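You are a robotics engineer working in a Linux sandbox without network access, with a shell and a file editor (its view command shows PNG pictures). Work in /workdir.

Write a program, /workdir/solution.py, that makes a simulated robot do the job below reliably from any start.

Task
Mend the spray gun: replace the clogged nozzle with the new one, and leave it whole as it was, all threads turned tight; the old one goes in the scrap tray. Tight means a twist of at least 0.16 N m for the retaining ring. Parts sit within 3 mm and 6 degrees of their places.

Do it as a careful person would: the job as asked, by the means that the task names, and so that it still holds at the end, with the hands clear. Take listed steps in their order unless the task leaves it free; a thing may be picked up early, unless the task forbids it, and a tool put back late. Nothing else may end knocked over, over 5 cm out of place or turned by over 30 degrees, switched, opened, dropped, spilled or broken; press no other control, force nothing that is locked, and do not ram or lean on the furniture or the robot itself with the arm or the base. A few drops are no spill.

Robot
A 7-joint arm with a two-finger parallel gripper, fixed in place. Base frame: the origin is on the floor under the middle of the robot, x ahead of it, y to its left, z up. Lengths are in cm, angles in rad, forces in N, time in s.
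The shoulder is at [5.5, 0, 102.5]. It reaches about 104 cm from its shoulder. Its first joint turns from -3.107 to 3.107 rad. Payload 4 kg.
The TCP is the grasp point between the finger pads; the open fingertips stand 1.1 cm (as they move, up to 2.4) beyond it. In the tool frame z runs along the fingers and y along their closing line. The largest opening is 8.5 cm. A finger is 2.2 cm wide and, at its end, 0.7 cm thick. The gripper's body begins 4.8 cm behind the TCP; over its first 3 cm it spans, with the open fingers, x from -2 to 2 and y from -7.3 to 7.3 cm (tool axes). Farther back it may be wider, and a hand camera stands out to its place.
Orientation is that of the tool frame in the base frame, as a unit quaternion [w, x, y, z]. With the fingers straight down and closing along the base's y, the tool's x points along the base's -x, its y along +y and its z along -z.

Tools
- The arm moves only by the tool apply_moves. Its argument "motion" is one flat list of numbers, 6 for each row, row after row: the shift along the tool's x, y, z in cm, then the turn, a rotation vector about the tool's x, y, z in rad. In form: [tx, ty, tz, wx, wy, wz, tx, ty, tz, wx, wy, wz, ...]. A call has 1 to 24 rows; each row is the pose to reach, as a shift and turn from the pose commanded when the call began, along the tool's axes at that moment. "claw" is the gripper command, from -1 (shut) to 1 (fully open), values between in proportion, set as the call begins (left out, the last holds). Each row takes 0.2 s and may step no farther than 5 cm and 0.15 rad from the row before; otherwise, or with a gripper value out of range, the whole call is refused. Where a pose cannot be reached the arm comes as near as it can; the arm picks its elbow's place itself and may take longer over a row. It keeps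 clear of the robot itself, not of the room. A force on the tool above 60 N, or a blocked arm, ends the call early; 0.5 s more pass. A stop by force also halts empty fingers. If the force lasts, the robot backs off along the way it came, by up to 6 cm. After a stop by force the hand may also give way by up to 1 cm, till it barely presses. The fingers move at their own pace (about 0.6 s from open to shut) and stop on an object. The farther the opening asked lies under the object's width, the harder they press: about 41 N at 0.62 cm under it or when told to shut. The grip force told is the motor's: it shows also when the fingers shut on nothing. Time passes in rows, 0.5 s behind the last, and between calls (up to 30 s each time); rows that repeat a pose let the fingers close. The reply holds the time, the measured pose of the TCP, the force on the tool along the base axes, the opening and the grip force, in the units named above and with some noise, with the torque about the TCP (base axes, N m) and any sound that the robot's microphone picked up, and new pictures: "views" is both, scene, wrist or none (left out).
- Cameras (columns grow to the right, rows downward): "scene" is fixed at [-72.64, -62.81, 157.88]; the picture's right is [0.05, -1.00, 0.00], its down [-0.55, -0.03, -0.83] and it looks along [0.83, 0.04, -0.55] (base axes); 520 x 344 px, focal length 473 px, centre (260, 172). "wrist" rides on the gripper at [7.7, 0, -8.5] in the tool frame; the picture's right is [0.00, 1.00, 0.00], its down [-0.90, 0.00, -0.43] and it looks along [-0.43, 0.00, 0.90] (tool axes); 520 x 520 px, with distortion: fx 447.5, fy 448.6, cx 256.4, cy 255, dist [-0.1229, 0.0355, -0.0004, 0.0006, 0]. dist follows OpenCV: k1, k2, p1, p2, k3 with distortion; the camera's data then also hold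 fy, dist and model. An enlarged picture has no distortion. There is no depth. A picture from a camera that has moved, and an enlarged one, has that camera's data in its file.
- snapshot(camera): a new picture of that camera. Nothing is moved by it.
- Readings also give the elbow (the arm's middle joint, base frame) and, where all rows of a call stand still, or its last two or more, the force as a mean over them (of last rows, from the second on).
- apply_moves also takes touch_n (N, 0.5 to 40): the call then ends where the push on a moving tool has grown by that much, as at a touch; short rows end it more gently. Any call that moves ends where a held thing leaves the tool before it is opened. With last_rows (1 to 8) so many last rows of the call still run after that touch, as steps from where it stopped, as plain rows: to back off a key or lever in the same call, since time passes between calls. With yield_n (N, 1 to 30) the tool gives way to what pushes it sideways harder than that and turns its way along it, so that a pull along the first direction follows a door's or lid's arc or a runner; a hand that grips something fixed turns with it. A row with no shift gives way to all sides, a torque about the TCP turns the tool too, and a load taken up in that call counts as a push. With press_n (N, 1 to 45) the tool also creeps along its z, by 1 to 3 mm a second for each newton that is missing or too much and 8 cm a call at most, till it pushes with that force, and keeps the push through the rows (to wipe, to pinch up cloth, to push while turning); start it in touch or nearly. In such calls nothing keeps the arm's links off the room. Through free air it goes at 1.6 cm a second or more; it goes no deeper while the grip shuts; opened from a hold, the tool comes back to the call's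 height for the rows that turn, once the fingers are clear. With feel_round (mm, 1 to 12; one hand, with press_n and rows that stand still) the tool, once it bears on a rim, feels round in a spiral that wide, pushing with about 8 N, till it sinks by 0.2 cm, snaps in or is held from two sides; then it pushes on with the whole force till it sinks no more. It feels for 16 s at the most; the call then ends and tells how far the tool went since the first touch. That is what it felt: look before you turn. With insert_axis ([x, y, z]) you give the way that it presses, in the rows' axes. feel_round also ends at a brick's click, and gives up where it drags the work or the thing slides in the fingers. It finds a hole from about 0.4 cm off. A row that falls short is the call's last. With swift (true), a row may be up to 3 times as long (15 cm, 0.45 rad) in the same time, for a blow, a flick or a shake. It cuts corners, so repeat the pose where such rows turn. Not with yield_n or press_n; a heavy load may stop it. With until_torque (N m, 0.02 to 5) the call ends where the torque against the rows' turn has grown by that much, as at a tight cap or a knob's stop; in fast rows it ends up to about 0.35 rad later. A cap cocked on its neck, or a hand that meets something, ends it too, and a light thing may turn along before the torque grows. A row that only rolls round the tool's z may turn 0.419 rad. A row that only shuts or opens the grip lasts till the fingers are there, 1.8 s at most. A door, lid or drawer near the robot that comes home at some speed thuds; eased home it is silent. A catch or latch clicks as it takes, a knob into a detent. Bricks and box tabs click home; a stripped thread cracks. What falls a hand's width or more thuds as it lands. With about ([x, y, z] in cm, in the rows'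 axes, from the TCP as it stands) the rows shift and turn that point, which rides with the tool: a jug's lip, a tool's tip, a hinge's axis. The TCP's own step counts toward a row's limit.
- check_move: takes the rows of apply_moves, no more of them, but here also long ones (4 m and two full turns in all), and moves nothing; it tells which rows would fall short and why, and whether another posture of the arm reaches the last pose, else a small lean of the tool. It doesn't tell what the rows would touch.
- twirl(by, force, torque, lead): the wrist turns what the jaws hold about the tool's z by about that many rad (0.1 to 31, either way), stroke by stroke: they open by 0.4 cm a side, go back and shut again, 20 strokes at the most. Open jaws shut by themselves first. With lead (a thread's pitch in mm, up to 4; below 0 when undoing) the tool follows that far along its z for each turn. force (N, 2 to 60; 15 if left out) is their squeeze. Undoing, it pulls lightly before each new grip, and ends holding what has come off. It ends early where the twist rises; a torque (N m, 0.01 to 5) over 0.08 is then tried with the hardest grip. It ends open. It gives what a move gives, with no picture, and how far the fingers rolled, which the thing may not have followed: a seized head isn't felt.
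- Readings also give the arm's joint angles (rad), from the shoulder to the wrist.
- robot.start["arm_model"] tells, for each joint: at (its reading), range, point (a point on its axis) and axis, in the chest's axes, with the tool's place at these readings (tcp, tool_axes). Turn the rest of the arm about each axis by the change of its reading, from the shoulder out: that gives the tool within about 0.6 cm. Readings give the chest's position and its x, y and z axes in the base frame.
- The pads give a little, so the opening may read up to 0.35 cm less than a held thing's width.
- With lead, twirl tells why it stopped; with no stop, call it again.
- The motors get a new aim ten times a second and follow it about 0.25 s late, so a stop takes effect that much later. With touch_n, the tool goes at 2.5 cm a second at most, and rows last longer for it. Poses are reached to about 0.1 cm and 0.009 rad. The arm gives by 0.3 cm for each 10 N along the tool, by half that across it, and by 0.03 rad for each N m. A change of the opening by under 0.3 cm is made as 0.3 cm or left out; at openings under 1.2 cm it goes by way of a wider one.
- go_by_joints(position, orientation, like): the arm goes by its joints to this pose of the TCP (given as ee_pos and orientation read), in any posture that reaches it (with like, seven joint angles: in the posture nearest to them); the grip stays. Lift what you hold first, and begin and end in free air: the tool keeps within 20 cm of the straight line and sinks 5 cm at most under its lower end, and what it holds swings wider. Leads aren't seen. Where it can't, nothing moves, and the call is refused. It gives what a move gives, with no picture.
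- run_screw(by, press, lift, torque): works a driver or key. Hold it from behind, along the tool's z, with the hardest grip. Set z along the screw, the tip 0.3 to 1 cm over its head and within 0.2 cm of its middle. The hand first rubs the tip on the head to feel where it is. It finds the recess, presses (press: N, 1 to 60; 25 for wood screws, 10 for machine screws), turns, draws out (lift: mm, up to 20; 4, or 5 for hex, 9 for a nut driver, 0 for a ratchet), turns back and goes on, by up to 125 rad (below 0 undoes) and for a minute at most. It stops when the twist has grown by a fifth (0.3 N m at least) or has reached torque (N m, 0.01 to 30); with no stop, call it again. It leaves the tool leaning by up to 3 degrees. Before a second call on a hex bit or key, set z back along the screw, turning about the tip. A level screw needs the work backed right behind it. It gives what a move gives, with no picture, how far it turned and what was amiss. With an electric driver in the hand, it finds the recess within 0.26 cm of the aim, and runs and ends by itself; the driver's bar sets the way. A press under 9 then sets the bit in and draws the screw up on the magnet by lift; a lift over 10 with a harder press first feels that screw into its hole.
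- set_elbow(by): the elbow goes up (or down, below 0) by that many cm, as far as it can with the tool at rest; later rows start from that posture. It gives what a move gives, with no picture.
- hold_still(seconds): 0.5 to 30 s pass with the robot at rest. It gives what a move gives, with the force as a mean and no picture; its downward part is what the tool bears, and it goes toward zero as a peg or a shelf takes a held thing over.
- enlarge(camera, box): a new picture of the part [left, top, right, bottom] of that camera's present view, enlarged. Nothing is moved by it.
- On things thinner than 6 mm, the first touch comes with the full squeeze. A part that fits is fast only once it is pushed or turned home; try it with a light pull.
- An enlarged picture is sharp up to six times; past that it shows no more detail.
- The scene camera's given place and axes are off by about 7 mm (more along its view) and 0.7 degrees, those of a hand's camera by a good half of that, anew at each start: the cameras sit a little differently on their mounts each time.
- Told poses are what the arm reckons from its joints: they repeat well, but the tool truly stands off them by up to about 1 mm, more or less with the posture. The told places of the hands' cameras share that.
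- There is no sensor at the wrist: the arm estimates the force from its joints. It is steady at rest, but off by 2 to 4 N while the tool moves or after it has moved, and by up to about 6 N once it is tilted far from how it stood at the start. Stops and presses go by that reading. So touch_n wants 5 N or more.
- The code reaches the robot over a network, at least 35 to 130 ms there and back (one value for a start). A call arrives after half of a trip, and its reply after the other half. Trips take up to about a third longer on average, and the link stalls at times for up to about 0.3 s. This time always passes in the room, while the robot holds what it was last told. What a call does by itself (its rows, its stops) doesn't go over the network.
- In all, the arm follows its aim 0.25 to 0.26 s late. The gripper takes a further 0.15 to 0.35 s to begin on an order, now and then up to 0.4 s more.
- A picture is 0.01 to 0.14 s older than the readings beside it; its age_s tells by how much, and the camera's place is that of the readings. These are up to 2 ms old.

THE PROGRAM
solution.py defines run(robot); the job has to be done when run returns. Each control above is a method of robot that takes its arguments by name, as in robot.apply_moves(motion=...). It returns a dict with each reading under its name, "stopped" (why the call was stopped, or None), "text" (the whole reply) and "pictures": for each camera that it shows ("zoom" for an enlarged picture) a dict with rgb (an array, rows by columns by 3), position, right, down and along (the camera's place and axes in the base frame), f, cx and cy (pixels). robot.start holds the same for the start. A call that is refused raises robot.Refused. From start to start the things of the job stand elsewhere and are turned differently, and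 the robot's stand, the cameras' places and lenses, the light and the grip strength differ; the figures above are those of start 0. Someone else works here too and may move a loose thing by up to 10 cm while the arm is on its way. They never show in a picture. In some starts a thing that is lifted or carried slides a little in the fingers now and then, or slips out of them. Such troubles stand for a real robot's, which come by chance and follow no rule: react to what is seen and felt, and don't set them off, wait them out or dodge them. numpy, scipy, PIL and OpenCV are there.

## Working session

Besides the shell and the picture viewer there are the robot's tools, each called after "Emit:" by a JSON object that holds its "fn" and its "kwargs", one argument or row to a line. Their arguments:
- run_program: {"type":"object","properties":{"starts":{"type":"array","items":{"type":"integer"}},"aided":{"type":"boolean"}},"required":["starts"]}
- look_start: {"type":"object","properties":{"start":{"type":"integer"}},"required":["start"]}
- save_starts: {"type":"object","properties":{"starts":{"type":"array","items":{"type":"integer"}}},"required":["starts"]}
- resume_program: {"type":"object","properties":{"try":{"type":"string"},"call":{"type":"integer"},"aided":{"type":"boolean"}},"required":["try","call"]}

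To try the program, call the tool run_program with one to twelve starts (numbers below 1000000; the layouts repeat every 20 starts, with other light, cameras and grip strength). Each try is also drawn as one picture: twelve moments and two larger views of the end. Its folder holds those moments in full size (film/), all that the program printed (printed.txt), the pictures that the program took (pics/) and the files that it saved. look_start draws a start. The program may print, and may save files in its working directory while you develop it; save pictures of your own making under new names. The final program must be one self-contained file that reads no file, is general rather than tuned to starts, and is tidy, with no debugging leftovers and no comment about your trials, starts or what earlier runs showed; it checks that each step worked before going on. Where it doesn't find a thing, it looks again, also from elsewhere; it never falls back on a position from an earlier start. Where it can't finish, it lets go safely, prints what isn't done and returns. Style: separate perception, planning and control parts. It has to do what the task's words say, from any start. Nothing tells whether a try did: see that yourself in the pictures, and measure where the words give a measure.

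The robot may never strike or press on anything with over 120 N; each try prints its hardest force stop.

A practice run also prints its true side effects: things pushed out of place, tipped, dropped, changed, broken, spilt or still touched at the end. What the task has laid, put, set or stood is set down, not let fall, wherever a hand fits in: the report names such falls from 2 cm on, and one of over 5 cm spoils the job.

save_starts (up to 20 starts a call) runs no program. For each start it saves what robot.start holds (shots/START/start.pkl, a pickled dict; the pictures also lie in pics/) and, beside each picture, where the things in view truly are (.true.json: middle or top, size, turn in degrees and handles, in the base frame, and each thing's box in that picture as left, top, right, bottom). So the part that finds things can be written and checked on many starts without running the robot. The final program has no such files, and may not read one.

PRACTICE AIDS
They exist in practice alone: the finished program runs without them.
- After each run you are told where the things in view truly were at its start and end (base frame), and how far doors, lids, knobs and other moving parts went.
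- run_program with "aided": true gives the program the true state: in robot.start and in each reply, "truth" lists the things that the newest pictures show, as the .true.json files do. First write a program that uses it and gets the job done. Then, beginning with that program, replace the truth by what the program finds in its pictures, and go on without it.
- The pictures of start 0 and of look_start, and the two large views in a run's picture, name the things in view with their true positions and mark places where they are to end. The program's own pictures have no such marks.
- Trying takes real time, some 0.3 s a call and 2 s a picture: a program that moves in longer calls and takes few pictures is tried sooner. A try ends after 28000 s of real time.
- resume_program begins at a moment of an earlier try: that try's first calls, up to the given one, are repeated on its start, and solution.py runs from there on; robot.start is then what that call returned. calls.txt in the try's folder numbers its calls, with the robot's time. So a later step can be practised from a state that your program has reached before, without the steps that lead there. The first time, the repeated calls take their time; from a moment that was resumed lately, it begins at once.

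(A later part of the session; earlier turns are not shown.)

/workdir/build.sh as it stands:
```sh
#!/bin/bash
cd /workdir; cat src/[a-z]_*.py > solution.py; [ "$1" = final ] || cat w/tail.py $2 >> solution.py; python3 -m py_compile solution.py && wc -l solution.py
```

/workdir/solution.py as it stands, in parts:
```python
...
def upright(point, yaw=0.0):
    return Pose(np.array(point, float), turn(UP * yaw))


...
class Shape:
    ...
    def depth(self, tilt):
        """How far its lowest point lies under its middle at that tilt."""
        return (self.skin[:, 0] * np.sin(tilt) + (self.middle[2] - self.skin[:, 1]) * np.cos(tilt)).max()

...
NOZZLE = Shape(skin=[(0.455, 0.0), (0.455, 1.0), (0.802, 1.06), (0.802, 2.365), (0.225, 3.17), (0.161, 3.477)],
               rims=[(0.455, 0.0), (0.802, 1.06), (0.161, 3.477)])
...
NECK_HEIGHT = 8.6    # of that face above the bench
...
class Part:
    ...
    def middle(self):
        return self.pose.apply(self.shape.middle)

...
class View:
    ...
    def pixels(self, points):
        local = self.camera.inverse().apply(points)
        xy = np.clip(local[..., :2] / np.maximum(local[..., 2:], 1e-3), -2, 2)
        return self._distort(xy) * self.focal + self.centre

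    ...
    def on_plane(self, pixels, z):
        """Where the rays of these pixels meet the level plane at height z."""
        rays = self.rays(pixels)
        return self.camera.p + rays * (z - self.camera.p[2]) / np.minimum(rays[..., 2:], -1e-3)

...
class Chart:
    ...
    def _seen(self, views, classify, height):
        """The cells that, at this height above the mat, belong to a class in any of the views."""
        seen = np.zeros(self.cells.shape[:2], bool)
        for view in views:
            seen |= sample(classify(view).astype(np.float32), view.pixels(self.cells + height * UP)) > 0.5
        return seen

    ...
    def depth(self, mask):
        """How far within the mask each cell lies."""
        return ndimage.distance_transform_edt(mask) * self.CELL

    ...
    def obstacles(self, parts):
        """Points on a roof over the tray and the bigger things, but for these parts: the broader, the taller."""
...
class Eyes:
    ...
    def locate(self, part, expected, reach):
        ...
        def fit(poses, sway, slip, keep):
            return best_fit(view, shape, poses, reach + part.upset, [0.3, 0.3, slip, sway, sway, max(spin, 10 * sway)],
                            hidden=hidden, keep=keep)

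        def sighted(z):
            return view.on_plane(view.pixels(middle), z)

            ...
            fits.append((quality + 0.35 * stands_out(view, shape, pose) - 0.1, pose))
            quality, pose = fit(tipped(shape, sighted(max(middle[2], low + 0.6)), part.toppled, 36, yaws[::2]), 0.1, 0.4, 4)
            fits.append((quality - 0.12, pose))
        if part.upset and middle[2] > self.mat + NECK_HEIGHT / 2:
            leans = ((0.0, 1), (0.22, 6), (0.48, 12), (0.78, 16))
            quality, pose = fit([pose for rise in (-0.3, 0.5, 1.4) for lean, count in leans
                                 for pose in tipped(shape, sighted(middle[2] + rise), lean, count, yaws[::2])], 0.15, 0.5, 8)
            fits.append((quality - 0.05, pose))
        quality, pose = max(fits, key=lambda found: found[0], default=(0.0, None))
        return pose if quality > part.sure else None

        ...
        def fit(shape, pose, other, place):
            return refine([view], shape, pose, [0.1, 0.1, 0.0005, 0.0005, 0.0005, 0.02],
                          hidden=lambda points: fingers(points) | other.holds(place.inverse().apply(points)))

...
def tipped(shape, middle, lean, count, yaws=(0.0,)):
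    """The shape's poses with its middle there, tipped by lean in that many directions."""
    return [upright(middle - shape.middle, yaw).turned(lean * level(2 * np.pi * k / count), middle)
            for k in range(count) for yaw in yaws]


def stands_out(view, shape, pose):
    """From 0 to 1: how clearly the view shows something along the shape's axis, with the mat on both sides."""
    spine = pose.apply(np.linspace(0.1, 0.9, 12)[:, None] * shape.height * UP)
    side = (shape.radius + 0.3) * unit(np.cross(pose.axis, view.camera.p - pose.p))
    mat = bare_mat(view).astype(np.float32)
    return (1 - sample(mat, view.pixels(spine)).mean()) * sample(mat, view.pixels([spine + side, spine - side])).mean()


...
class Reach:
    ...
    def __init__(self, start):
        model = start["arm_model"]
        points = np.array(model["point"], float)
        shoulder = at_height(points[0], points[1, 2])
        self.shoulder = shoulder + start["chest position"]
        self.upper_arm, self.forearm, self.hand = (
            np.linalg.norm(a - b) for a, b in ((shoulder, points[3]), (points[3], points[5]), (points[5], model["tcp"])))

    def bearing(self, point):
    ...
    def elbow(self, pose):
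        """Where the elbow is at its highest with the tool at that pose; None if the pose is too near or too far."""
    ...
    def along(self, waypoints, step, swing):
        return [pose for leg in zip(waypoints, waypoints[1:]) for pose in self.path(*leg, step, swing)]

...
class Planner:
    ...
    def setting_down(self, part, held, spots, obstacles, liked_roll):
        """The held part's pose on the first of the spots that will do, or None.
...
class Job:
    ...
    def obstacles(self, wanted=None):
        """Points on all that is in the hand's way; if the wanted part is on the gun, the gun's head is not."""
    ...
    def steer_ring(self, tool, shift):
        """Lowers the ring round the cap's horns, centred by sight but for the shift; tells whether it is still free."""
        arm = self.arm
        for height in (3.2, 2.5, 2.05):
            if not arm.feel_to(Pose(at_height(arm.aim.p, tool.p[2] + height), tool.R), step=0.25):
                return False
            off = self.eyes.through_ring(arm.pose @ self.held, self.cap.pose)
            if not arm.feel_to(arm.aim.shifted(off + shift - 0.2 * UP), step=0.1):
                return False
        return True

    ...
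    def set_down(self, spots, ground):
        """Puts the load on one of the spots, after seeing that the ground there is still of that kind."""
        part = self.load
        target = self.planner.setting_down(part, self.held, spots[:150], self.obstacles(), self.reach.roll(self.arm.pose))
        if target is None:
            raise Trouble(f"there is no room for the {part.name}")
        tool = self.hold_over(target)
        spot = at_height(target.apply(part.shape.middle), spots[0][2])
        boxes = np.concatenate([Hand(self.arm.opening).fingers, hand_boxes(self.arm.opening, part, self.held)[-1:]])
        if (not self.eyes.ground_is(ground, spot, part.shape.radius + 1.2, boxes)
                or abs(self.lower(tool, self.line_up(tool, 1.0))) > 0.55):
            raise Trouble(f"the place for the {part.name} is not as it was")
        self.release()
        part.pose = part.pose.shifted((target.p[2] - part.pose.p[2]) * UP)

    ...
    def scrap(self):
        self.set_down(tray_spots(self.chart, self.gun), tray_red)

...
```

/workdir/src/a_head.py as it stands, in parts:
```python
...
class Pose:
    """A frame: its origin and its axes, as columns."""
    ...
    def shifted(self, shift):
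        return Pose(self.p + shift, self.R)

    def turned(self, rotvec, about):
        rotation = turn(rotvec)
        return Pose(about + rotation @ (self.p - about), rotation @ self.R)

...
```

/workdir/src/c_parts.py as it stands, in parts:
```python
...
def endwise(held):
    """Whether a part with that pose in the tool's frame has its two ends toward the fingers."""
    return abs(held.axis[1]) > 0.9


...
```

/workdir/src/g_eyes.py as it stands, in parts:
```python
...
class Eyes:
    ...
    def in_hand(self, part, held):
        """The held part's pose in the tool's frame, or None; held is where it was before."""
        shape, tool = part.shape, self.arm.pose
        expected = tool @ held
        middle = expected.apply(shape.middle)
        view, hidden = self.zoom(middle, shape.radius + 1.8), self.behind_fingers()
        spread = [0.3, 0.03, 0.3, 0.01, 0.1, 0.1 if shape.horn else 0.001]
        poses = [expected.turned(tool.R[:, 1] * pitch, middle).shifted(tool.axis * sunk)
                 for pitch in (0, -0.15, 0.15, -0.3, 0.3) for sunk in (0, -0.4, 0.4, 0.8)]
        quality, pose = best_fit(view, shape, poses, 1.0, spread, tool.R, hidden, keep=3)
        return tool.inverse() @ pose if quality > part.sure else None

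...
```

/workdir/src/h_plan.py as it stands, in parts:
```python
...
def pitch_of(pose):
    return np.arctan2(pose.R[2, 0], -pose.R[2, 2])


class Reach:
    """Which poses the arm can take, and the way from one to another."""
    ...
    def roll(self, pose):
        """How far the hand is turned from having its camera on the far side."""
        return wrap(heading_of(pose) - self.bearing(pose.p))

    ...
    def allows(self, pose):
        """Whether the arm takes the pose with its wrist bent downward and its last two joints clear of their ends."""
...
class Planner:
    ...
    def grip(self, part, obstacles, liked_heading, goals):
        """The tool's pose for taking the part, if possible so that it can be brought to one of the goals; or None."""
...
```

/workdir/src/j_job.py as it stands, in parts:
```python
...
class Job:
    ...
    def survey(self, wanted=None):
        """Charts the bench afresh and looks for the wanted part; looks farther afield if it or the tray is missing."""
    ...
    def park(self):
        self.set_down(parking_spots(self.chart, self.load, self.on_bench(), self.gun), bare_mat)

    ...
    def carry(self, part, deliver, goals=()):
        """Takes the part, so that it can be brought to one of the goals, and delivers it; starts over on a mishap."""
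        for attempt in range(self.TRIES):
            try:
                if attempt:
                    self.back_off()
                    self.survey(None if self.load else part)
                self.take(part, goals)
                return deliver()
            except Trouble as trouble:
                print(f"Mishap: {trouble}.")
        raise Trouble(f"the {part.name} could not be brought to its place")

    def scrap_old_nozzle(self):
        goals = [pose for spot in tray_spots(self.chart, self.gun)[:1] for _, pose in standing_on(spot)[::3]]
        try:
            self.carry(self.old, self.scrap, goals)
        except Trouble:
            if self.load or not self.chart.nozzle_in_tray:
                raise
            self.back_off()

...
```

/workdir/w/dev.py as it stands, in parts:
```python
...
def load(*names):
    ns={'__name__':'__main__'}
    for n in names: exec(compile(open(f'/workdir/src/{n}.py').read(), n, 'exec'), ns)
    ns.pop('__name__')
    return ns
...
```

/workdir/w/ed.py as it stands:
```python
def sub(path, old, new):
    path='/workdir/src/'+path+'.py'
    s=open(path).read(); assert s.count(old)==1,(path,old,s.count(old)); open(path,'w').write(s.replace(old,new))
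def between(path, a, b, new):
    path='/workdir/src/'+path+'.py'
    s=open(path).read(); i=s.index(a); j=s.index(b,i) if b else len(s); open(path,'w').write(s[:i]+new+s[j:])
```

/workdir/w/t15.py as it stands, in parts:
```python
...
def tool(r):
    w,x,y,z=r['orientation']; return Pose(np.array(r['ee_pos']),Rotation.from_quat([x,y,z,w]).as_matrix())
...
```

```bash
cd /workdir; cat > w/j.py <<'E'
import pickle,sys,numpy as np,glob
exec(''.join(open(f).read() for f in sorted(glob.glob('/workdir/src/[a-z]_*.py'))))
L=[l for l in pickle.load(open(f'/workdir/runs/{sys.argv[1]}/log.pkl','rb')) if l[0]!='fit']
rc=Reach(L[0][2]); print(rc.upper_arm,rc.forearm,rc.hand,L[0][2]['arm_model']['range'])
for i in map(int,sys.argv[2:]):
    n,kw,r=L[i]
    if 'ee_pos' not in r: continue
    w,x,y,z=r['orientation']; p=Pose(np.array(r['ee_pos']),Rotation.from_quat([x,y,z,w]).as_matrix())
    print(i,kw['tag'][-25:],r['ee_pos'],'roll',round(rc.roll(p),2),'pitch',round(pitch_of(p),2),r['joint angles'],r['elbow'],'span',round(np.linalg.norm(p.p-rc.hand*p.axis-rc.shoulder),1),rc.allows(p))
    if 'motion' in kw and i==int(sys.argv[-1]): print(np.round(np.reshape(kw['motion'],(-1,6)),3))
E
python3 w/j.py 036_start147 138 139 140 141 142 143;python3 w/j.py 036_start147 246 247 248 249; python3 w/j.py 036_start150 109 110
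```

```text
42.07585293253127 31.439526077853017 30.950059773771038 [[-3.05433, 3.05433], [-2.19911, 2.19911], [-3.05433, 3.05433], [0.03491, 2.53073], [-3.05433, 3.05433], [-2.04204, 2.04204], [-3.05433, 3.05433]]
138 set_down/hold_over/travel [31.44, -29.43, 87.24] roll 0.16 pitch 0.0 [-0.712, 0.419, 0.202, 1.965, -0.12, 0.768, 0.281] [18.71, -11.7, 140.92] span 41.9 True
139 set_down/hold_over/travel [31.43, -29.38, 81.19] roll 0.15 pitch -0.0 [-0.737, 0.543, 0.171, 2.028, -0.164, 0.581, 0.318] [21.78, -15.09, 138.4] span 40.1 True
141 set_down/hold_over/travel [31.05, -29.1, 80.72] roll 0.16 pitch 0.37 [-1.093, 0.489, -0.223, 2.402, -0.328, -0.112, 0.545] [14.51, -17.7, 139.7] span 28.2 False
143 set_down/hold_over/travel [30.93, -28.98, 80.58] roll 0.15 pitch 0.51 [-1.278, 0.574, -0.435, 2.529, -0.279, -0.433, 0.543] [11.99, -21.79, 138.01] span 24.0 False
[[-0.196 -0.001  0.112 -0.001  0.115  0.   ]
 [-0.392 -0.002  0.223 -0.003  0.229  0.   ]
 [-0.588 -0.003  0.335 -0.004  0.344  0.   ]
 [-0.588 -0.003  0.335 -0.004  0.344  0.   ]]
42.07585293253127 31.439526077853017 30.950059773771038 [[-3.05433, 3.05433], [-2.19911, 2.19911], [-3.05433, 3.05433], [0.03491, 2.53073], [-3.05433, 3.05433], [-2.04204, 2.04204], [-3.05433, 3.05433]]
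247 set_down/hold_over/travel [30.96, -29.08, 80.76] roll 0.16 pitch 0.48 [-0.75, 0.504, 0.253, 2.517, 0.588, -0.403, -0.358] [20.62, -14.41, 139.3] span 25.0 False
249 e/park/set_down/hold_over [30.97, -29.07, 80.79] roll 0.16 pitch 0.5 [-0.867, 0.506, 0.103, 2.531, 0.386, -0.41, -0.147] [18.82, -15.9, 139.2] span 24.4 False
[[-0.162 -0.015  0.043  0.     0.09  -0.   ]
 [-0.325 -0.031  0.087  0.001  0.179 -0.   ]
 [-0.325 -0.031  0.087  0.001  0.179 -0.   ]]
42.077420310660685 31.443193222063183 30.95000807754337 [[-3.05433, 3.05433], [-2.19911, 2.19911], [-3.05433, 3.05433], [0.03491, 2.53073], [-3.05433, 3.05433], [-2.04204, 2.04204], [-3.05433, 3.05433]]
109 travel [17.52, -69.89, 85.36] roll 0.62 pitch -0.0 [-1.393, 1.215, 0.101, 0.38, -0.096, 1.55, 0.642] [12.49, -38.91, 117.1] span 72.3 True
110 travel [17.49, -69.84, 85.37] roll 0.62 pitch -0.05 [-1.393, 1.361, 0.129, 0.044, -0.096, 1.784, 0.621] [12.7, -40.61, 111.12] span 73.5 False
[[ 0.     0.     0.    -0.    -0.112 -0.   ]
 [ 0.     0.     0.     0.    -0.225  0.   ]
 [-0.    -0.     0.    -0.    -0.337  0.   ]
 [-0.    -0.     0.     0.    -0.45   0.   ]
 [-0.    -0.     0.     0.    -0.45   0.   ]]
```

```bash
cd /workdir/w; cat > e4.py <<'E'
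from ed import *
sub('g_eyes','''        spread = [0.3, 0.03, 0.3, 0.01, 0.1, 0.1 if shape.horn else 0.001]
        poses = [expected.turned(tool.R[:, 1] * pitch, middle).shifted(tool.axis * sunk)
                 for pitch in (0, -0.15, 0.15, -0.3, 0.3) for sunk in (0, -0.4, 0.4, 0.8)]
''','''        sway = 0.001 if endwise(held) else 0.1
        spread = [0.3, 0.03, 0.3, 0.01, sway, 0.1 if shape.horn else 0.001]
        poses = [expected.turned(tool.R[:, 1] * pitch * sway, middle).shifted(tool.axis * sunk)
                 for pitch in (0, -1.5, 1.5, -3, 3) for sunk in (0, -0.4, 0.4, 0.8)]
''')
sub('j_job','''                    self.survey(None if self.load else part)
''','''                    self.survey(None if self.load else part)
                if self.load and attempt == 2:
                    self.park()
''')
sub('j_job','''        """Takes the part, so that it can be brought to one of the goals, and delivers it; starts over on a mishap."""
''','''        """Takes the part, so that it can be brought to one of the goals, and delivers it.

        After a mishap it looks afresh and starts over; if that doesn't help, it sets the part down for a new grip.
        """
''')
sub('j_job','''    def scrap_old_nozzle(self):
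''','''    def scrap_old_nozzle(self):
        """Sets the clogged nozzle in the tray; if it slips in there and can't be taken again, it stays."""
''')
E
python3 e4.py; sed -i "s/^_SEED=1; _KINDS=.*/_SEED=2; _KINDS=['wall','wall']/" x_tray.py; cd ..; ./build.sh dev w/x_tray.py; grep -n "entry" src/*
```

```text
1729 solution.py
src/c_parts.py:34:    entry: float               # the height above that at which it has to be lined up
src/c_parts.py:68:    nozzle = dict(shape=NOZZLE, width=1.6, band=(1.4, 2.36), drop=NOZZLE_DROP, entry=1.5, toppled=np.pi / 2)
src/c_parts.py:69:    return (Part("retaining ring", RING, width=4.46, band=(0.35, 1.45), drop=RING_START, entry=3.3, tint=BLUE),
src/c_parts.py:70:            Part("air cap", CAP, width=2.65, band=(0.85, 2.23), drop=0.0, entry=2.9, tint=BRASS, toppled=1.77),
src/j_job.py:216:    def line_up(self, tool, entry):
src/j_job.py:218:        free = self.arm.feel_to(tool.shifted(entry * UP))
src/j_job.py:279:            free = self.steer_ring(tool, shift / 2) if part is self.ring else self.line_up(tool, part.entry)
```

Emit:
{"fn": "run_program", "kwargs": {
  "starts": [147,150,156],
  "aided": true
}}

```text
start 147: the program ran to its end; ended at 491 s after 269 calls; force stops 0; side effects: none; picture: runs/037_start147/film.png
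truly, at the start (base frame, cm): new nozzle middle [53.7, -32.6, 75.7], turned -114.0 degrees; air cap middle [33.9, -43.8, 84.4], turned -135.0 degrees; retaining ring middle [33.9, -43.8, 82.5], turned -135.0 degrees; scrap tray top [21.2, -56.6, 74.4], turned -135.0 degrees; leaflet middle [56.7, -52.8, 87.3], turned -136.0 degrees; masking cap middle [54.4, -13.5, 76.6], turned -135.0 degrees; scrap tray middle [21.2, -56.6, 75.5], turned -135.0 degrees; medium masking plug middle [61.4, -19.2, 76.1], turned -135.0 degrees
truly, at the end (base frame, cm): new nozzle middle [53.7, -32.6, 75.7], turned -114.0 degrees; air cap middle [40.0, -33.8, 75.8], turned -109.0 degrees; retaining ring middle [26.9, -35.8, 74.8], turned -83.0 degrees; clogged nozzle middle [23.0, -55.0, 76.1], turned -130.0 degrees; scrap tray top [21.2, -56.6, 74.4], turned -135.0 degrees; scrap tray middle [21.2, -56.6, 75.5], turned -135.0 degrees; leaflet middle [56.7, -52.8, 87.3], turned -136.0 degrees
0 wall ok 125 [ 22.9 -55.   76.1]
1 wall ok 114 [ 23.  -54.9  76.1]

start 150: the program ran to its end; ended at 483 s after 261 calls; force stops 0; side effects: none; picture: runs/037_start150/film.png
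truly, at the start (base frame, cm): new nozzle middle [17.7, -55.7, 75.7], turned 168.0 degrees; air cap middle [23.3, -61.5, 84.4], turned -135.0 degrees; retaining ring middle [23.3, -61.5, 82.5], turned -135.0 degrees; scrap tray top [10.6, -74.2, 74.4], turned -135.0 degrees; masking cap middle [43.8, -31.2, 76.6], turned -135.0 degrees; masking cap middle [48.8, -31.1, 76.6], turned -135.0 degrees; medium masking plug middle [50.8, -36.9, 76.1], turned -135.0 degrees; masking cap middle [48.9, -26.1, 76.6], turned -135.0 degrees; medium masking plug middle [54.5, -33.2, 76.1], turned -135.0 degrees
truly, at the end (base frame, cm): new nozzle middle [17.7, -55.7, 75.7], turned 168.0 degrees; air cap middle [10.3, -60.5, 75.8], turned -139.0 degrees; retaining ring middle [29.3, -50.5, 74.8], turned 34.0 degrees; clogged nozzle middle [12.4, -72.6, 76.1], turned 165.0 degrees; scrap tray top [10.6, -74.3, 74.4], turned -135.0 degrees; scrap tray middle [10.6, -74.3, 75.5], turned -135.0 degrees; leaflet middle [31.7, -81.3, 87.3], turned -132.0 degrees
real the arm was stopped: it fell short
Mishap: there is no room for the clogged nozzle.
Mishap: there is no room for the clogged nozzle.
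0 wall ok 90 [ 12.3 -72.6  76. ]
1 wall ok 138 [ 12.3 -72.6  76. ]

start 156: the program ran to its end; ended at 666 s after 340 calls; force stops 0; side effects: none; picture: runs/037_start156/film.png
truly, at the start (base frame, cm): new nozzle middle [30.9, -47.1, 75.7], turned 28.0 degrees; air cap middle [23.3, -40.3, 84.4], turned -135.0 degrees; retaining ring middle [23.3, -40.3, 82.5], turned -135.0 degrees; scrap tray top [10.6, -53.0, 74.4], turned -135.0 degrees; masking cap middle [43.8, -10.0, 76.6], turned -135.0 degrees; masking cap middle [48.8, -9.9, 76.6], turned -135.0 degrees; medium masking plug middle [50.8, -15.6, 76.1], turned -135.0 degrees; masking cap middle [48.9, -4.9, 76.6], turned -135.0 degrees; medium masking plug middle [54.5, -12.0, 76.1], turned -135.0 degrees; large masking plug middle [56.2, -17.3, 76.1], turned -135.0 degrees
truly, at the end (base frame, cm): new nozzle middle [30.9, -47.1, 75.7], turned 28.0 degrees; air cap middle [29.3, -30.3, 75.8], turned -99.0 degrees; retaining ring middle [16.4, -32.3, 74.8], turned 159.0 degrees; clogged nozzle middle [12.3, -51.5, 76.1], turned 61.0 degrees; scrap tray top [10.6, -53.0, 74.4], turned -135.0 degrees; scrap tray middle [10.6, -53.0, 75.5], turned -135.0 degrees; leaflet middle [41.4, -54.9, 87.3], turned -134.0 degrees
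0 wall ok 148 [ 12.2 -51.4  76.1]
Mishap: the clogged nozzle slipped out of the fingers.
Mishap: the place for the clogged nozzle is not as it was.
1 wall ok 243 [ 12.3 -51.4  76.1]
```

```bash
cd /workdir/w; cat > e5.py <<'E'
from ed import *
sub('c_parts','entry=3.3','entry=3.2')
sub('j_job','for height in (3.2, 2.5, 2.05):','for height in (self.ring.entry, 2.5, 2.05):')
E
python3 e5.py; cd ..; ./build.sh final; python3 -m pyflakes solution.py 2>&1 | head; python3 -m pycodestyle --max-line-length=125 solution.py 2>&1 | head -20; awk 'length>120 {print NR": "length}' solution.py | tr '\n' ' '; python3 - <<'E'
import re,ast
s=open('/workdir/solution.py').read(); t=ast.parse(s)
names=set()
for n in ast.walk(t):
    if isinstance(n,(ast.FunctionDef,ast.ClassDef)): names.add(n.name)
    elif isinstance(n,ast.Name) and isinstance(n.ctx,ast.Store): names.add(n.id)
    elif isinstance(n,ast.Attribute) and isinstance(n.ctx,ast.Store): names.add(n.attr)
    elif isinstance(n,ast.arg): names.add(n.arg)
print([n for n in names if len(re.findall(r'\b'+n+r'\b',s))<2])
E
grep -n -A3 "^def tray_spots" solution.py; sed -n '/^def tray_spots/,/^class Arm/p' solution.py | cat -A | cut -c1-40
```

```text
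1639 solution.py
python3.13: No module named pyflakes
python3.13: No module named pycodestyle
535: 126 586: 127 722: 124 727: 125 757: 123 831: 121 873: 124 910: 121 927: 127 954: 128 1001: 124 1390: 122 1426: 122 ['run', '__matmul__']
1084:def tray_spots(chart, gun):
1085-    return ranked_spots(chart, chart.depth(chart.tray), 2.8, 4.5, gun.p) + chart.TRAY_FLOOR * UP
1086-
1087-
def tray_spots(chart, gun):$
    return ranked_spots(chart, chart.dep
$
$
# ======================================
# Control$
# ======================================
$
class Arm:$
```

```bash
cd /workdir; awk 'length>120 {print NR": "$0}' solution.py
```

```text
535:     """Which pixels show the clogged nozzle's red; it is warmer than the tray's, which is the rule where there is much red."""
586:         self.nozzle_in_tray = (self._seen(views, nozzle_red, 1.2) & (self.depth(self.tray) > 0.8)).sum() > 0.7 / self.CELL ** 2
722:             quality, pose = fit(tipped(shape, sighted(max(middle[2], low + 0.6)), part.toppled, 36, yaws[::2]), 0.1, 0.4, 4)
727:                                  for pose in tipped(shape, sighted(middle[2] + rise), lean, count, yaws[::2])], 0.15, 0.5, 8)
757:         """Whether what can be seen of the ground round the spot, past these boxes in the tool's frame, is of that kind."""
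831:             np.linalg.norm(a - b) for a, b in ((shoulder, points[3]), (points[3], points[5]), (points[5], model["tcp"])))
873:             return sum(5 * (self.elbow(pose) is None) + (not self.allows(pose)) for pose in self.along(waypoints, 3.0, 0.2))
910:     """The tool's pose for gripping a lying part, with the fingers slanted toward its foot and clear of any flange there.
927:     """The tool's pose for gripping a lying part by its two ends; with an offset, the hand stands and leans off to one side."""
954:     return [(0.0, grip_on_lying(part, pose, 1, part.toppled - 0.73)), (0.5, grip_on_lying(part, pose, -1, part.toppled - 0.88))]
1001:         """The tool's pose for taking a lying part by its sides, or a nozzle that lies along a wall by its ends; or None."""
1390:         """Lowers the load to that height over the tool's pose and lines it up closely; tells whether it is still free."""
1426:         target = self.planner.setting_down(part, self.held, spots[:150], self.obstacles(), self.reach.roll(self.arm.pose))
```

```bash
cd /workdir/w; cat > e6.py <<'E'
from ed import *
sub('f_chart','''    """Which pixels show the clogged nozzle's red; it is warmer than the tray's, which is the rule where there is much red."""''',
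'''    """Which pixels show the clogged nozzle's red. Where there is much red, most is the tray's, which is cooler."""''')
sub('f_chart','''        self.nozzle_in_tray = (self._seen(views, nozzle_red, 1.2) & (self.depth(self.tray) > 0.8)).sum() > 0.7 / self.CELL ** 2
''','''        scrap = self._seen(views, nozzle_red, self.TRAY_FLOOR + NOZZLE.radius) & (self.depth(self.tray) > 0.8)
        self.nozzle_in_tray = scrap.sum() * self.CELL ** 2 > 0.7
''')
between('g_eyes','''        def sighted(z):''','''        quality, pose = max(fits''','''        def sighted(z, lean, count):
            return tipped(shape, view.on_plane(view.pixels(middle), z), lean, count, yaws[::2])

        fits = []
        if expected.tilt < 0.01:    # standing
            quality, pose = fit([upright(expected.p, yaw) for yaw in yaws], 0.005, 0.03, 2)
            fits.append((quality, upright(pose.p, pose.yaw)))
        if part.upset and part.toppled:    # lying on the mat, or on something higher
            low = self.mat + shape.depth(part.toppled)
            quality, pose = fit(sighted(low, part.toppled, 36), 0.02, 0.03, 4)
            fits.append((quality + 0.35 * stands_out(view, shape, pose) - 0.1, pose))
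            quality, pose = fit(sighted(max(middle[2], low + 0.6), part.toppled, 36), 0.1, 0.4, 4)
            fits.append((quality - 0.12, pose))
        if part.upset and middle[2] > self.mat + NECK_HEIGHT / 2:    # perched askew on the gun
            leans = ((0.0, 1), (0.22, 6), (0.48, 12), (0.78, 16))
            poses = [pose for rise in (-0.3, 0.5, 1.4) for lean in leans for pose in sighted(middle[2] + rise, *lean)]
            quality, pose = fit(poses, 0.15, 0.5, 8)
            fits.append((quality - 0.05, pose))
''')
sub('g_eyes','''"""Whether what can be seen of the ground round the spot, past these boxes in the tool's frame, is of that kind."""''',
'''"""Whether the ground round the spot is of that kind, as far as it shows past these boxes of the hand."""''')
sub('h_plan','''        self.upper_arm, self.forearm, self.hand = (
            np.linalg.norm(a - b) for a, b in ((shoulder, points[3]), (points[3], points[5]), (points[5], model["tcp"])))
''','''        links = np.diff([shoulder, points[3], points[5], model["tcp"]], axis=0)
        self.upper_arm, self.forearm, self.hand = np.linalg.norm(links, axis=1)
''')
sub('h_plan','''            return sum(5 * (self.elbow(pose) is None) + (not self.allows(pose)) for pose in self.along(waypoints, 3.0, 0.2))
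''','''            poses = self.along(waypoints, 3.0, 0.2)
            return sum(5 * (self.elbow(pose) is None) + (not self.allows(pose)) for pose in poses)
''')
sub('h_plan','''"""The tool's pose for gripping a lying part, with the fingers slanted toward its foot and clear of any flange there.''',
'''"""The tool's pose for gripping a lying part, the fingers slanted toward its foot and clear of any flange there.''')
sub('h_plan','''"""The tool's pose for gripping a lying part by its two ends; with an offset, the hand stands and leans off to one side."""''',
'''"""The tool's pose for gripping a lying part by its two ends; an offset sets and leans the hand to one side."""''')
sub('h_plan','''part.toppled - 0.73)), (0.5,''','''part.toppled - 0.73)),
            (0.5,''')
sub('h_plan','''"""The tool's pose for taking a lying part by its sides, or a nozzle that lies along a wall by its ends; or None."""''',
'''"""The tool's pose for taking a lying part by its sides, or a nozzle along a wall by its ends; or None."""''')
sub('j_job','''"""Lowers the load to that height over the tool's pose and lines it up closely; tells whether it is still free."""''',
'''"""Lowers the load to that height over the tool's pose and lines it up; tells whether it is still free."""''')
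sub('j_job','''        part = self.load
        target = self.planner.setting_down(part, self.held, spots[:150], self.obstacles(), self.reach.roll(self.arm.pose))
''','''        part, roll = self.load, self.reach.roll(self.arm.pose)
        target = self.planner.setting_down(part, self.held, spots[:150], self.obstacles(), roll)
''')
E
python3 e6.py; cd ..; ./build.sh final; awk 'length>120 {print NR": "$0}' solution.py; ./build.sh
```

```text
1642 solution.py
1702 solution.py
```

Emit:
{"fn": "run_program", "kwargs": {
  "starts": [154,155,157,158,159,160,161,162,163,176],
  "aided": true
}}

```text
start 154: the program ran to its end; ended at 620 s after 389 calls; force stops 0; side effects: none; picture: runs/038_start154/film.png
truly, at the start (base frame, cm): new nozzle middle [31.2, -30.7, 75.7], turned 111.0 degrees; air cap middle [30.4, -47.4, 84.4], turned -135.0 degrees; retaining ring middle [30.4, -47.4, 82.5], turned -135.0 degrees; scrap tray top [17.7, -60.1, 74.4], turned -135.0 degrees
truly, at the end (base frame, cm): new nozzle middle [30.4, -47.4, 83.2], turned 111.0 degrees; air cap middle [30.5, -47.4, 84.4], turned -135.0 degrees; retaining ring middle [30.4, -47.4, 82.5], turned 122.0 degrees; clogged nozzle middle [19.4, -58.4, 76.1], turned -166.0 degrees; scrap tray top [17.7, -60.1, 74.4], turned -135.0 degrees; leaflet middle [43.1, -61.2, 87.3], turned -141.0 degrees; scrap tray middle [17.7, -60.1, 75.5], turned -135.0 degrees
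Mishap: the air cap slipped out of the fingers.
Done: the gun has its new nozzle and is tight; the clogged nozzle is in the scrap tray.

start 155: the program ran to its end; ended at 479 s after 262 calls; force stops 0; side effects: none; picture: runs/038_start155/film.png
truly, at the start (base frame, cm): new nozzle middle [19.8, -27.9, 75.7], turned -87.0 degrees; air cap middle [26.9, -36.8, 84.4], turned -135.0 degrees; retaining ring middle [26.9, -36.8, 82.5], turned -135.0 degrees; clogged nozzle middle [26.9, -36.8, 83.2], turned -135.0 degrees; scrap tray top [14.1, -49.5, 74.4], turned -135.0 degrees; leaflet middle [41.2, -52.4, 87.3], turned -131.0 degrees; masking cap middle [47.3, -6.4, 76.6], turned -135.0 degrees; medium masking plug middle [54.4, -12.1, 76.1], turned -135.0 degrees
truly, at the end (base frame, cm): new nozzle middle [26.9, -36.8, 83.2], turned -95.0 degrees; air cap middle [26.9, -36.8, 84.4], turned -135.0 degrees; retaining ring middle [26.9, -36.8, 82.5], turned 25.0 degrees; clogged nozzle middle [14.9, -47.8, 76.1], turned -110.0 degrees; scrap tray top [14.1, -49.5, 74.4], turned -135.0 degrees; leaflet middle [41.2, -52.4, 87.3], turned -131.0 degrees; scrap tray middle [14.1, -49.5, 75.5], turned -135.0 degrees; masking cap middle [47.3, -6.4, 76.6], turned -135.0 degrees; medium masking plug middle [54.4, -12.1, 76.1], turned -135.0 degrees; masking cap middle [52.3, -6.4, 76.6], turned -135.0 degrees
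Done: the gun has its new nozzle and is tight; the clogged nozzle is in the scrap tray.

start 157: the program ran to its end; ended at 489 s after 250 calls; force stops 0; side effects: none; picture: runs/038_start157/film.png
truly, at the start (base frame, cm): new nozzle middle [41.0, -39.2, 75.7], turned 71.0 degrees; air cap middle [30.4, -47.4, 84.4], turned -135.0 degrees; retaining ring middle [30.4, -47.4, 82.5], turned -135.0 degrees; scrap tray top [17.7, -60.1, 74.4], turned -135.0 degrees; masking cap middle [50.8, -17.1, 76.6], turned -135.0 degrees; medium masking plug middle [57.9, -22.7, 76.1], turned -135.0 degrees; masking cap middle [55.9, -17.0, 76.6], turned -135.0 degrees; masking cap middle [55.9, -12.0, 76.6], turned -135.0 degrees; large masking plug middle [63.3, -24.4, 76.1], turned -135.0 degrees; medium masking plug middle [61.6, -19.0, 76.1], turned -135.0 degrees; leaflet middle [42.9, -68.0, 87.3], turned -137.0 degrees; scrap tray middle [17.7, -60.1, 75.5], turned -135.0 degrees
truly, at the end (base frame, cm): new nozzle middle [30.4, -47.4, 83.2], turned 0.0 degrees; air cap middle [30.4, -47.4, 84.4], turned -135.0 degrees; retaining ring middle [30.4, -47.4, 82.5], turned -87.0 degrees; clogged nozzle middle [19.3, -58.4, 76.1], turned -131.0 degrees; scrap tray top [17.7, -60.1, 74.4], turned -135.0 degrees; leaflet middle [42.9, -68.0, 87.3], turned -137.0 degrees; scrap tray middle [17.7, -60.1, 75.5], turned -135.0 degrees; masking cap middle [50.8, -17.1, 76.6], turned -135.0 degrees; medium masking plug middle [57.9, -22.7, 76.1], turned -135.0 degrees; masking cap middle [55.9, -17.0, 76.6], turned -135.0 degrees
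Done: the gun has its new nozzle and is tight; the clogged nozzle is in the scrap tray.

start 158: the program ran to its end; ended at 507 s after 290 calls; force stops 0; side effects: none; picture: runs/038_start158/film.png
truly, at the start (base frame, cm): new nozzle middle [7.2, -54.3, 75.7], turned -129.0 degrees; air cap middle [16.3, -54.5, 84.4], turned -135.0 degrees; retaining ring middle [16.3, -54.5, 82.5], turned -135.0 degrees; scrap tray top [3.5, -67.2, 74.4], turned -135.0 degrees
truly, at the end (base frame, cm): new nozzle middle [16.2, -54.5, 83.2], turned -79.0 degrees; air cap middle [16.2, -54.4, 84.4], turned -135.0 degrees; retaining ring middle [16.3, -54.5, 82.5], turned 120.0 degrees; clogged nozzle middle [5.1, -65.6, 76.1], turned -152.0 degrees; scrap tray top [3.5, -67.2, 74.4], turned -135.0 degrees; leaflet middle [30.6, -66.8, 87.3], turned -141.0 degrees; scrap tray middle [3.5, -67.2, 75.5], turned -135.0 degrees
Done: the gun has its new nozzle and is tight; the clogged nozzle is in the scrap tray.

start 159: the program ran to its end; ended at 504 s after 270 calls; force stops 0; side effects: none; picture: runs/038_start159/film.png
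truly, at the start (base frame, cm): new nozzle middle [20.1, -72.1, 75.7], turned 146.0 degrees; air cap middle [23.3, -54.4, 84.4], turned -135.0 degrees; retaining ring middle [23.3, -54.4, 82.5], turned -135.0 degrees; scrap tray top [10.6, -67.2, 74.4], turned -135.0 degrees
truly, at the end (base frame, cm): new nozzle middle [23.3, -54.5, 83.2], turned 76.0 degrees; air cap middle [23.3, -54.5, 84.4], turned -135.0 degrees; retaining ring middle [23.3, -54.4, 82.5], turned 112.0 degrees; clogged nozzle middle [12.3, -65.5, 76.1], turned -149.0 degrees; scrap tray top [10.6, -67.2, 74.4], turned -135.0 degrees; leaflet middle [46.6, -61.7, 87.3], turned -139.0 degrees; scrap tray middle [10.6, -67.2, 75.5], turned -135.0 degrees; masking cap middle [43.8, -24.1, 76.6], turned -135.0 degrees; medium masking plug middle [50.8, -29.8, 76.1], turned -135.0 degrees; masking cap middle [48.8, -24.0, 76.6], turned -135.0 degrees
Done: the gun has its new nozzle and is tight; the clogged nozzle is in the scrap tray.

start 160: the program ran to its end; ended at 532 s after 285 calls; force stops 0; side effects: none; picture: runs/038_start160/film.png
truly, at the start (base frame, cm): new nozzle middle [39.1, -49.7, 75.7], turned 118.0 degrees; air cap middle [30.4, -61.5, 84.4], turned -135.0 degrees; retaining ring middle [30.4, -61.5, 82.5], turned -135.0 degrees; scrap tray top [17.7, -74.2, 74.4], turned -135.0 degrees
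truly, at the end (base frame, cm): new nozzle middle [30.4, -61.6, 83.2], turned 79.0 degrees; air cap middle [30.4, -61.6, 84.4], turned -135.0 degrees; retaining ring middle [30.4, -61.5, 82.5], turned -100.0 degrees; clogged nozzle middle [19.4, -72.6, 76.1], turned -150.0 degrees; scrap tray top [17.7, -74.3, 74.4], turned -135.0 degrees; leaflet middle [37.4, -80.5, 87.3], turned -135.0 degrees; scrap tray middle [17.7, -74.3, 75.5], turned -135.0 degrees; masking cap middle [50.8, -31.2, 76.6], turned -135.0 degrees; medium masking plug middle [57.9, -36.8, 76.1], turned -135.0 degrees; masking cap middle [55.9, -31.1, 76.6], turned -135.0 degrees
Done: the gun has its new nozzle and is tight; the clogged nozzle is in the scrap tray.

start 161: the program ran to its end; ended at 542 s after 313 calls; force stops 0; side effects: none; picture: runs/038_start161/film.png
truly, at the start (base frame, cm): new nozzle middle [18.3, -46.1, 75.7], turned -67.0 degrees; air cap middle [23.3, -54.5, 84.4], turned -135.0 degrees; retaining ring middle [23.3, -54.5, 82.5], turned -135.0 degrees; scrap tray top [10.6, -67.2, 74.4], turned -135.0 degrees; scrap tray middle [10.6, -67.2, 75.5], turned -135.0 degrees
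truly, at the end (base frame, cm): new nozzle middle [23.3, -54.5, 83.2], turned -97.0 degrees; air cap middle [23.4, -54.5, 84.4], turned -135.0 degrees; retaining ring middle [23.3, -54.5, 82.5], turned 82.0 degrees; clogged nozzle middle [12.3, -65.5, 76.1], turned -150.0 degrees; scrap tray top [10.6, -67.2, 74.4], turned -135.0 degrees; leaflet middle [28.8, -73.6, 87.3], turned -138.0 degrees; scrap tray middle [10.6, -67.2, 75.5], turned -135.0 degrees; masking cap middle [43.8, -24.1, 76.6], turned -135.0 degrees; medium masking plug middle [50.8, -29.8, 76.1], turned -135.0 degrees; masking cap middle [48.8, -24.1, 76.6], turned -135.0 degrees
Done: the gun has its new nozzle and is tight; the clogged nozzle is in the scrap tray.

start 162: the program ran to its end; ended at 520 s after 289 calls; force stops 0; side effects: none; picture: runs/038_start162/film.png
truly, at the start (base frame, cm): new nozzle middle [34.4, -54.5, 75.7], turned -167.0 degrees; air cap middle [23.3, -54.4, 84.4], turned -135.0 degrees; retaining ring middle [23.3, -54.4, 82.5], turned -135.0 degrees; scrap tray top [10.6, -67.2, 74.4], turned -135.0 degrees; scrap tray middle [10.6, -67.2, 75.5], turned -135.0 degrees
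truly, at the end (base frame, cm): new nozzle middle [23.3, -54.5, 83.2], turned -147.0 degrees; air cap middle [23.3, -54.5, 84.4], turned -134.0 degrees; retaining ring middle [23.3, -54.4, 82.5], turned 112.0 degrees; clogged nozzle middle [12.1, -65.5, 76.1], turned -150.0 degrees; scrap tray top [10.6, -67.2, 74.4], turned -135.0 degrees; leaflet middle [37.2, -72.4, 87.3], turned -137.0 degrees; scrap tray middle [10.6, -67.2, 75.5], turned -135.0 degrees
Mishap: the air cap does not sit right.
Done: the gun has its new nozzle and is tight; the clogged nozzle is in the scrap tray.

start 163: the program ran to its end; ended at 465 s after 266 calls; force stops 0; side effects: none; picture: runs/038_start163/film.png
truly, at the start (base frame, cm): new nozzle middle [26.1, -33.0, 75.7], turned 165.0 degrees; air cap middle [30.4, -40.3, 84.4], turned -135.0 degrees; retaining ring middle [30.4, -40.3, 82.5], turned -135.0 degrees; scrap tray top [17.7, -53.0, 74.4], turned -135.0 degrees; scrap tray middle [17.7, -53.0, 75.5], turned -135.0 degrees
truly, at the end (base frame, cm): new nozzle middle [30.4, -40.3, 83.2], turned 135.0 degrees; air cap middle [30.4, -40.3, 84.4], turned -135.0 degrees; retaining ring middle [30.4, -40.3, 82.5], turned 176.0 degrees; clogged nozzle middle [19.4, -51.4, 76.1], turned -160.0 degrees; scrap tray top [17.7, -53.0, 74.4], turned -135.0 degrees; leaflet middle [39.3, -61.9, 87.3], turned -129.0 degrees; scrap tray middle [17.7, -53.0, 75.5], turned -135.0 degrees; masking cap middle [50.8, -10.0, 76.6], turned -135.0 degrees; medium masking plug middle [57.9, -15.6, 76.1], turned -135.0 degrees; masking cap middle [55.9, -9.9, 76.6], turned -135.0 degrees
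Done: the gun has its new nozzle and is tight; the clogged nozzle is in the scrap tray.

start 176: the program ran to its end; ended at 632 s after 324 calls; force stops 0; side effects: none; picture: runs/038_start176/film.png
truly, at the start (base frame, cm): new nozzle middle [30.9, -47.1, 75.7], turned 28.0 degrees; air cap middle [23.3, -40.3, 84.4], turned -135.0 degrees; retaining ring middle [23.3, -40.3, 82.5], turned -135.0 degrees; clogged nozzle middle [23.3, -40.3, 83.2], turned -135.0 degrees; scrap tray top [10.6, -53.0, 74.4], turned -135.0 degrees; leaflet middle [41.4, -54.9, 87.3], turned -134.0 degrees; masking cap middle [43.8, -10.0, 76.6], turned -135.0 degrees; medium masking plug middle [50.8, -15.6, 76.1], turned -135.0 degrees; masking cap middle [48.8, -9.9, 76.6], turned -135.0 degrees
truly, at the end (base frame, cm): new nozzle middle [23.3, -40.3, 83.2], turned -35.0 degrees; air cap middle [23.4, -40.4, 84.4], turned -135.0 degrees; retaining ring middle [23.3, -40.3, 82.5], turned 117.0 degrees; clogged nozzle middle [12.3, -52.3, 76.1], turned 145.0 degrees; scrap tray top [10.6, -53.0, 74.4], turned -135.0 degrees; leaflet middle [41.4, -54.9, 87.3], turned -134.0 degrees; scrap tray middle [10.6, -53.0, 75.5], turned -135.0 degrees; masking cap middle [43.8, -10.0, 76.6], turned -135.0 degrees; medium masking plug middle [50.8, -15.6, 76.1], turned -135.0 degrees; masking cap middle [48.8, -9.9, 76.6], turned -135.0 degrees
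Mishap: the new nozzle slipped out of the fingers.
Done: the gun has its new nozzle and is tight; the clogged nozzle is in the scrap tray.
```

```bash
cd /workdir; grep -h TIGHT runs/034*/trace.txt runs/038*/trace.txt | awk '{printf "%s/%s/%s ",$2,$3,$4}'; echo; grep -h "LOWER retaining" runs/034*/trace.txt runs/038*/trace.txt | awk '{printf "%s ",$NF}'; echo; n=$(grep -n "back_off" runs/038_start162/trace.txt | head -1 | cut -d: -f1); sed -n "$((n-22)),$((n))p" runs/038_start162/trace.txt | grep -E "FIT|HELD|LOWER|truth air" | cut -c1-140; grep GUN runs/038_start162/trace.txt
```

```text
False/0.0/0.67 False/0.0/0.72 True/0.67/0.93 False/0.01/0.71 False/0.02/0.8 False/0.01/0.89 True/0.62/0.93 False/0.03/0.53 False/0.04/0.56 False/0.03/0.75 True/0.61/0.93 False/0.03/0.75 False/0.02/0.93 False/0.2/0.93 True/0.64/0.93 False/0.03/0.53 False/0.04/0.54 False/-0.01/0.87 True/0.59/0.93 False/-0.01/0.93 True/0.49/0.93 False/0.01/0.6 False/0.04/0.71 False/0.02/0.93 True/0.51/0.93 False/0.05/0.52 False/0.02/0.58 False/0.02/0.63 False/0.02/0.75 False/0.03/0.81 False/0.33/0.93 True/0.75/0.93 False/0.0/0.53 False/0.03/0.78 False/0.02/0.8 False/0.04/0.86 True/0.52/0.93 True/0.62/0.93 False/0.0/0.52 False/0.02/0.54 False/0.04/0.57 False/0.07/0.67 False/0.03/0.8 False/0.06/0.82 True/0.73/0.93 False/0.29/0.93 True/0.5/0.93 False/0.32/0.93 True/0.69/0.93 False/0.03/0.91 False/0.35/0.93 True/0.42/0.93 False/0.3/0.93 True/0.56/0.93 False/0.27/0.93 False/0.1/0.93 True/0.46/0.93 False/0.04/0.93 False/0.09/0.93 True/0.72/0.93 False/0.14/0.53 True/0.4/0.93 False/0.02/0.65 True/0.66/0.93 True/0.5/0.93 
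0.04 0.04 0.07 1.71 1.68 0.06 0.06 0.04 0.02 0.04 0.1 0.02 0.12 0.02 0.06 0.04 0.05 -0.01 0.05 0.03 0.12 0.0 0.04 0.0 0.08 0.05 0.05 0.06 0.12 0.06 -0.03 0.06 0.06 -0.04 0.06 1.59 1.64 0.04 0.06 0.03 0.09 0.01 0.09 0.02 
        truth air cap [23.4, -54.6, 88.9] -135.0 0
     FIT ['CAP'] 0.87 p=[23.33, -54.7, 87.04] axis=[0.006, 0.005, 1.0] yaw=44.7
     HELD air cap p=[-0.03, -0.02, 3.18] axis=[0.0, -0.004, -1.0] yaw=-168.9 change [0.05, -0.07, -0.01] 0.3 -0.2
     LOWER air cap -0.05
        truth air cap [23.3, -54.5, 84.4] -138.0 0
     FIT ['CAP'] 0.92 p=[23.27, -54.57, 82.58] axis=[0.004, -0.003, 1.0] yaw=41.4
     GUN p=[23.27, -54.54, 82.57] axis=[0.0, 0.0, 1.0] yaw=44.8 mount [ 0.18 -0.4  -0.43]
```

```bash
cd /workdir; cp -r src w/src_final1; ./build.sh final; grep -n -i -E "truth|open\(|pickle|debug|start [0-9]" solution.py; md5sum solution.py
```

```text
1642 solution.py
f39daefe4eeff1ca75647b19392d44e4  solution.py
```

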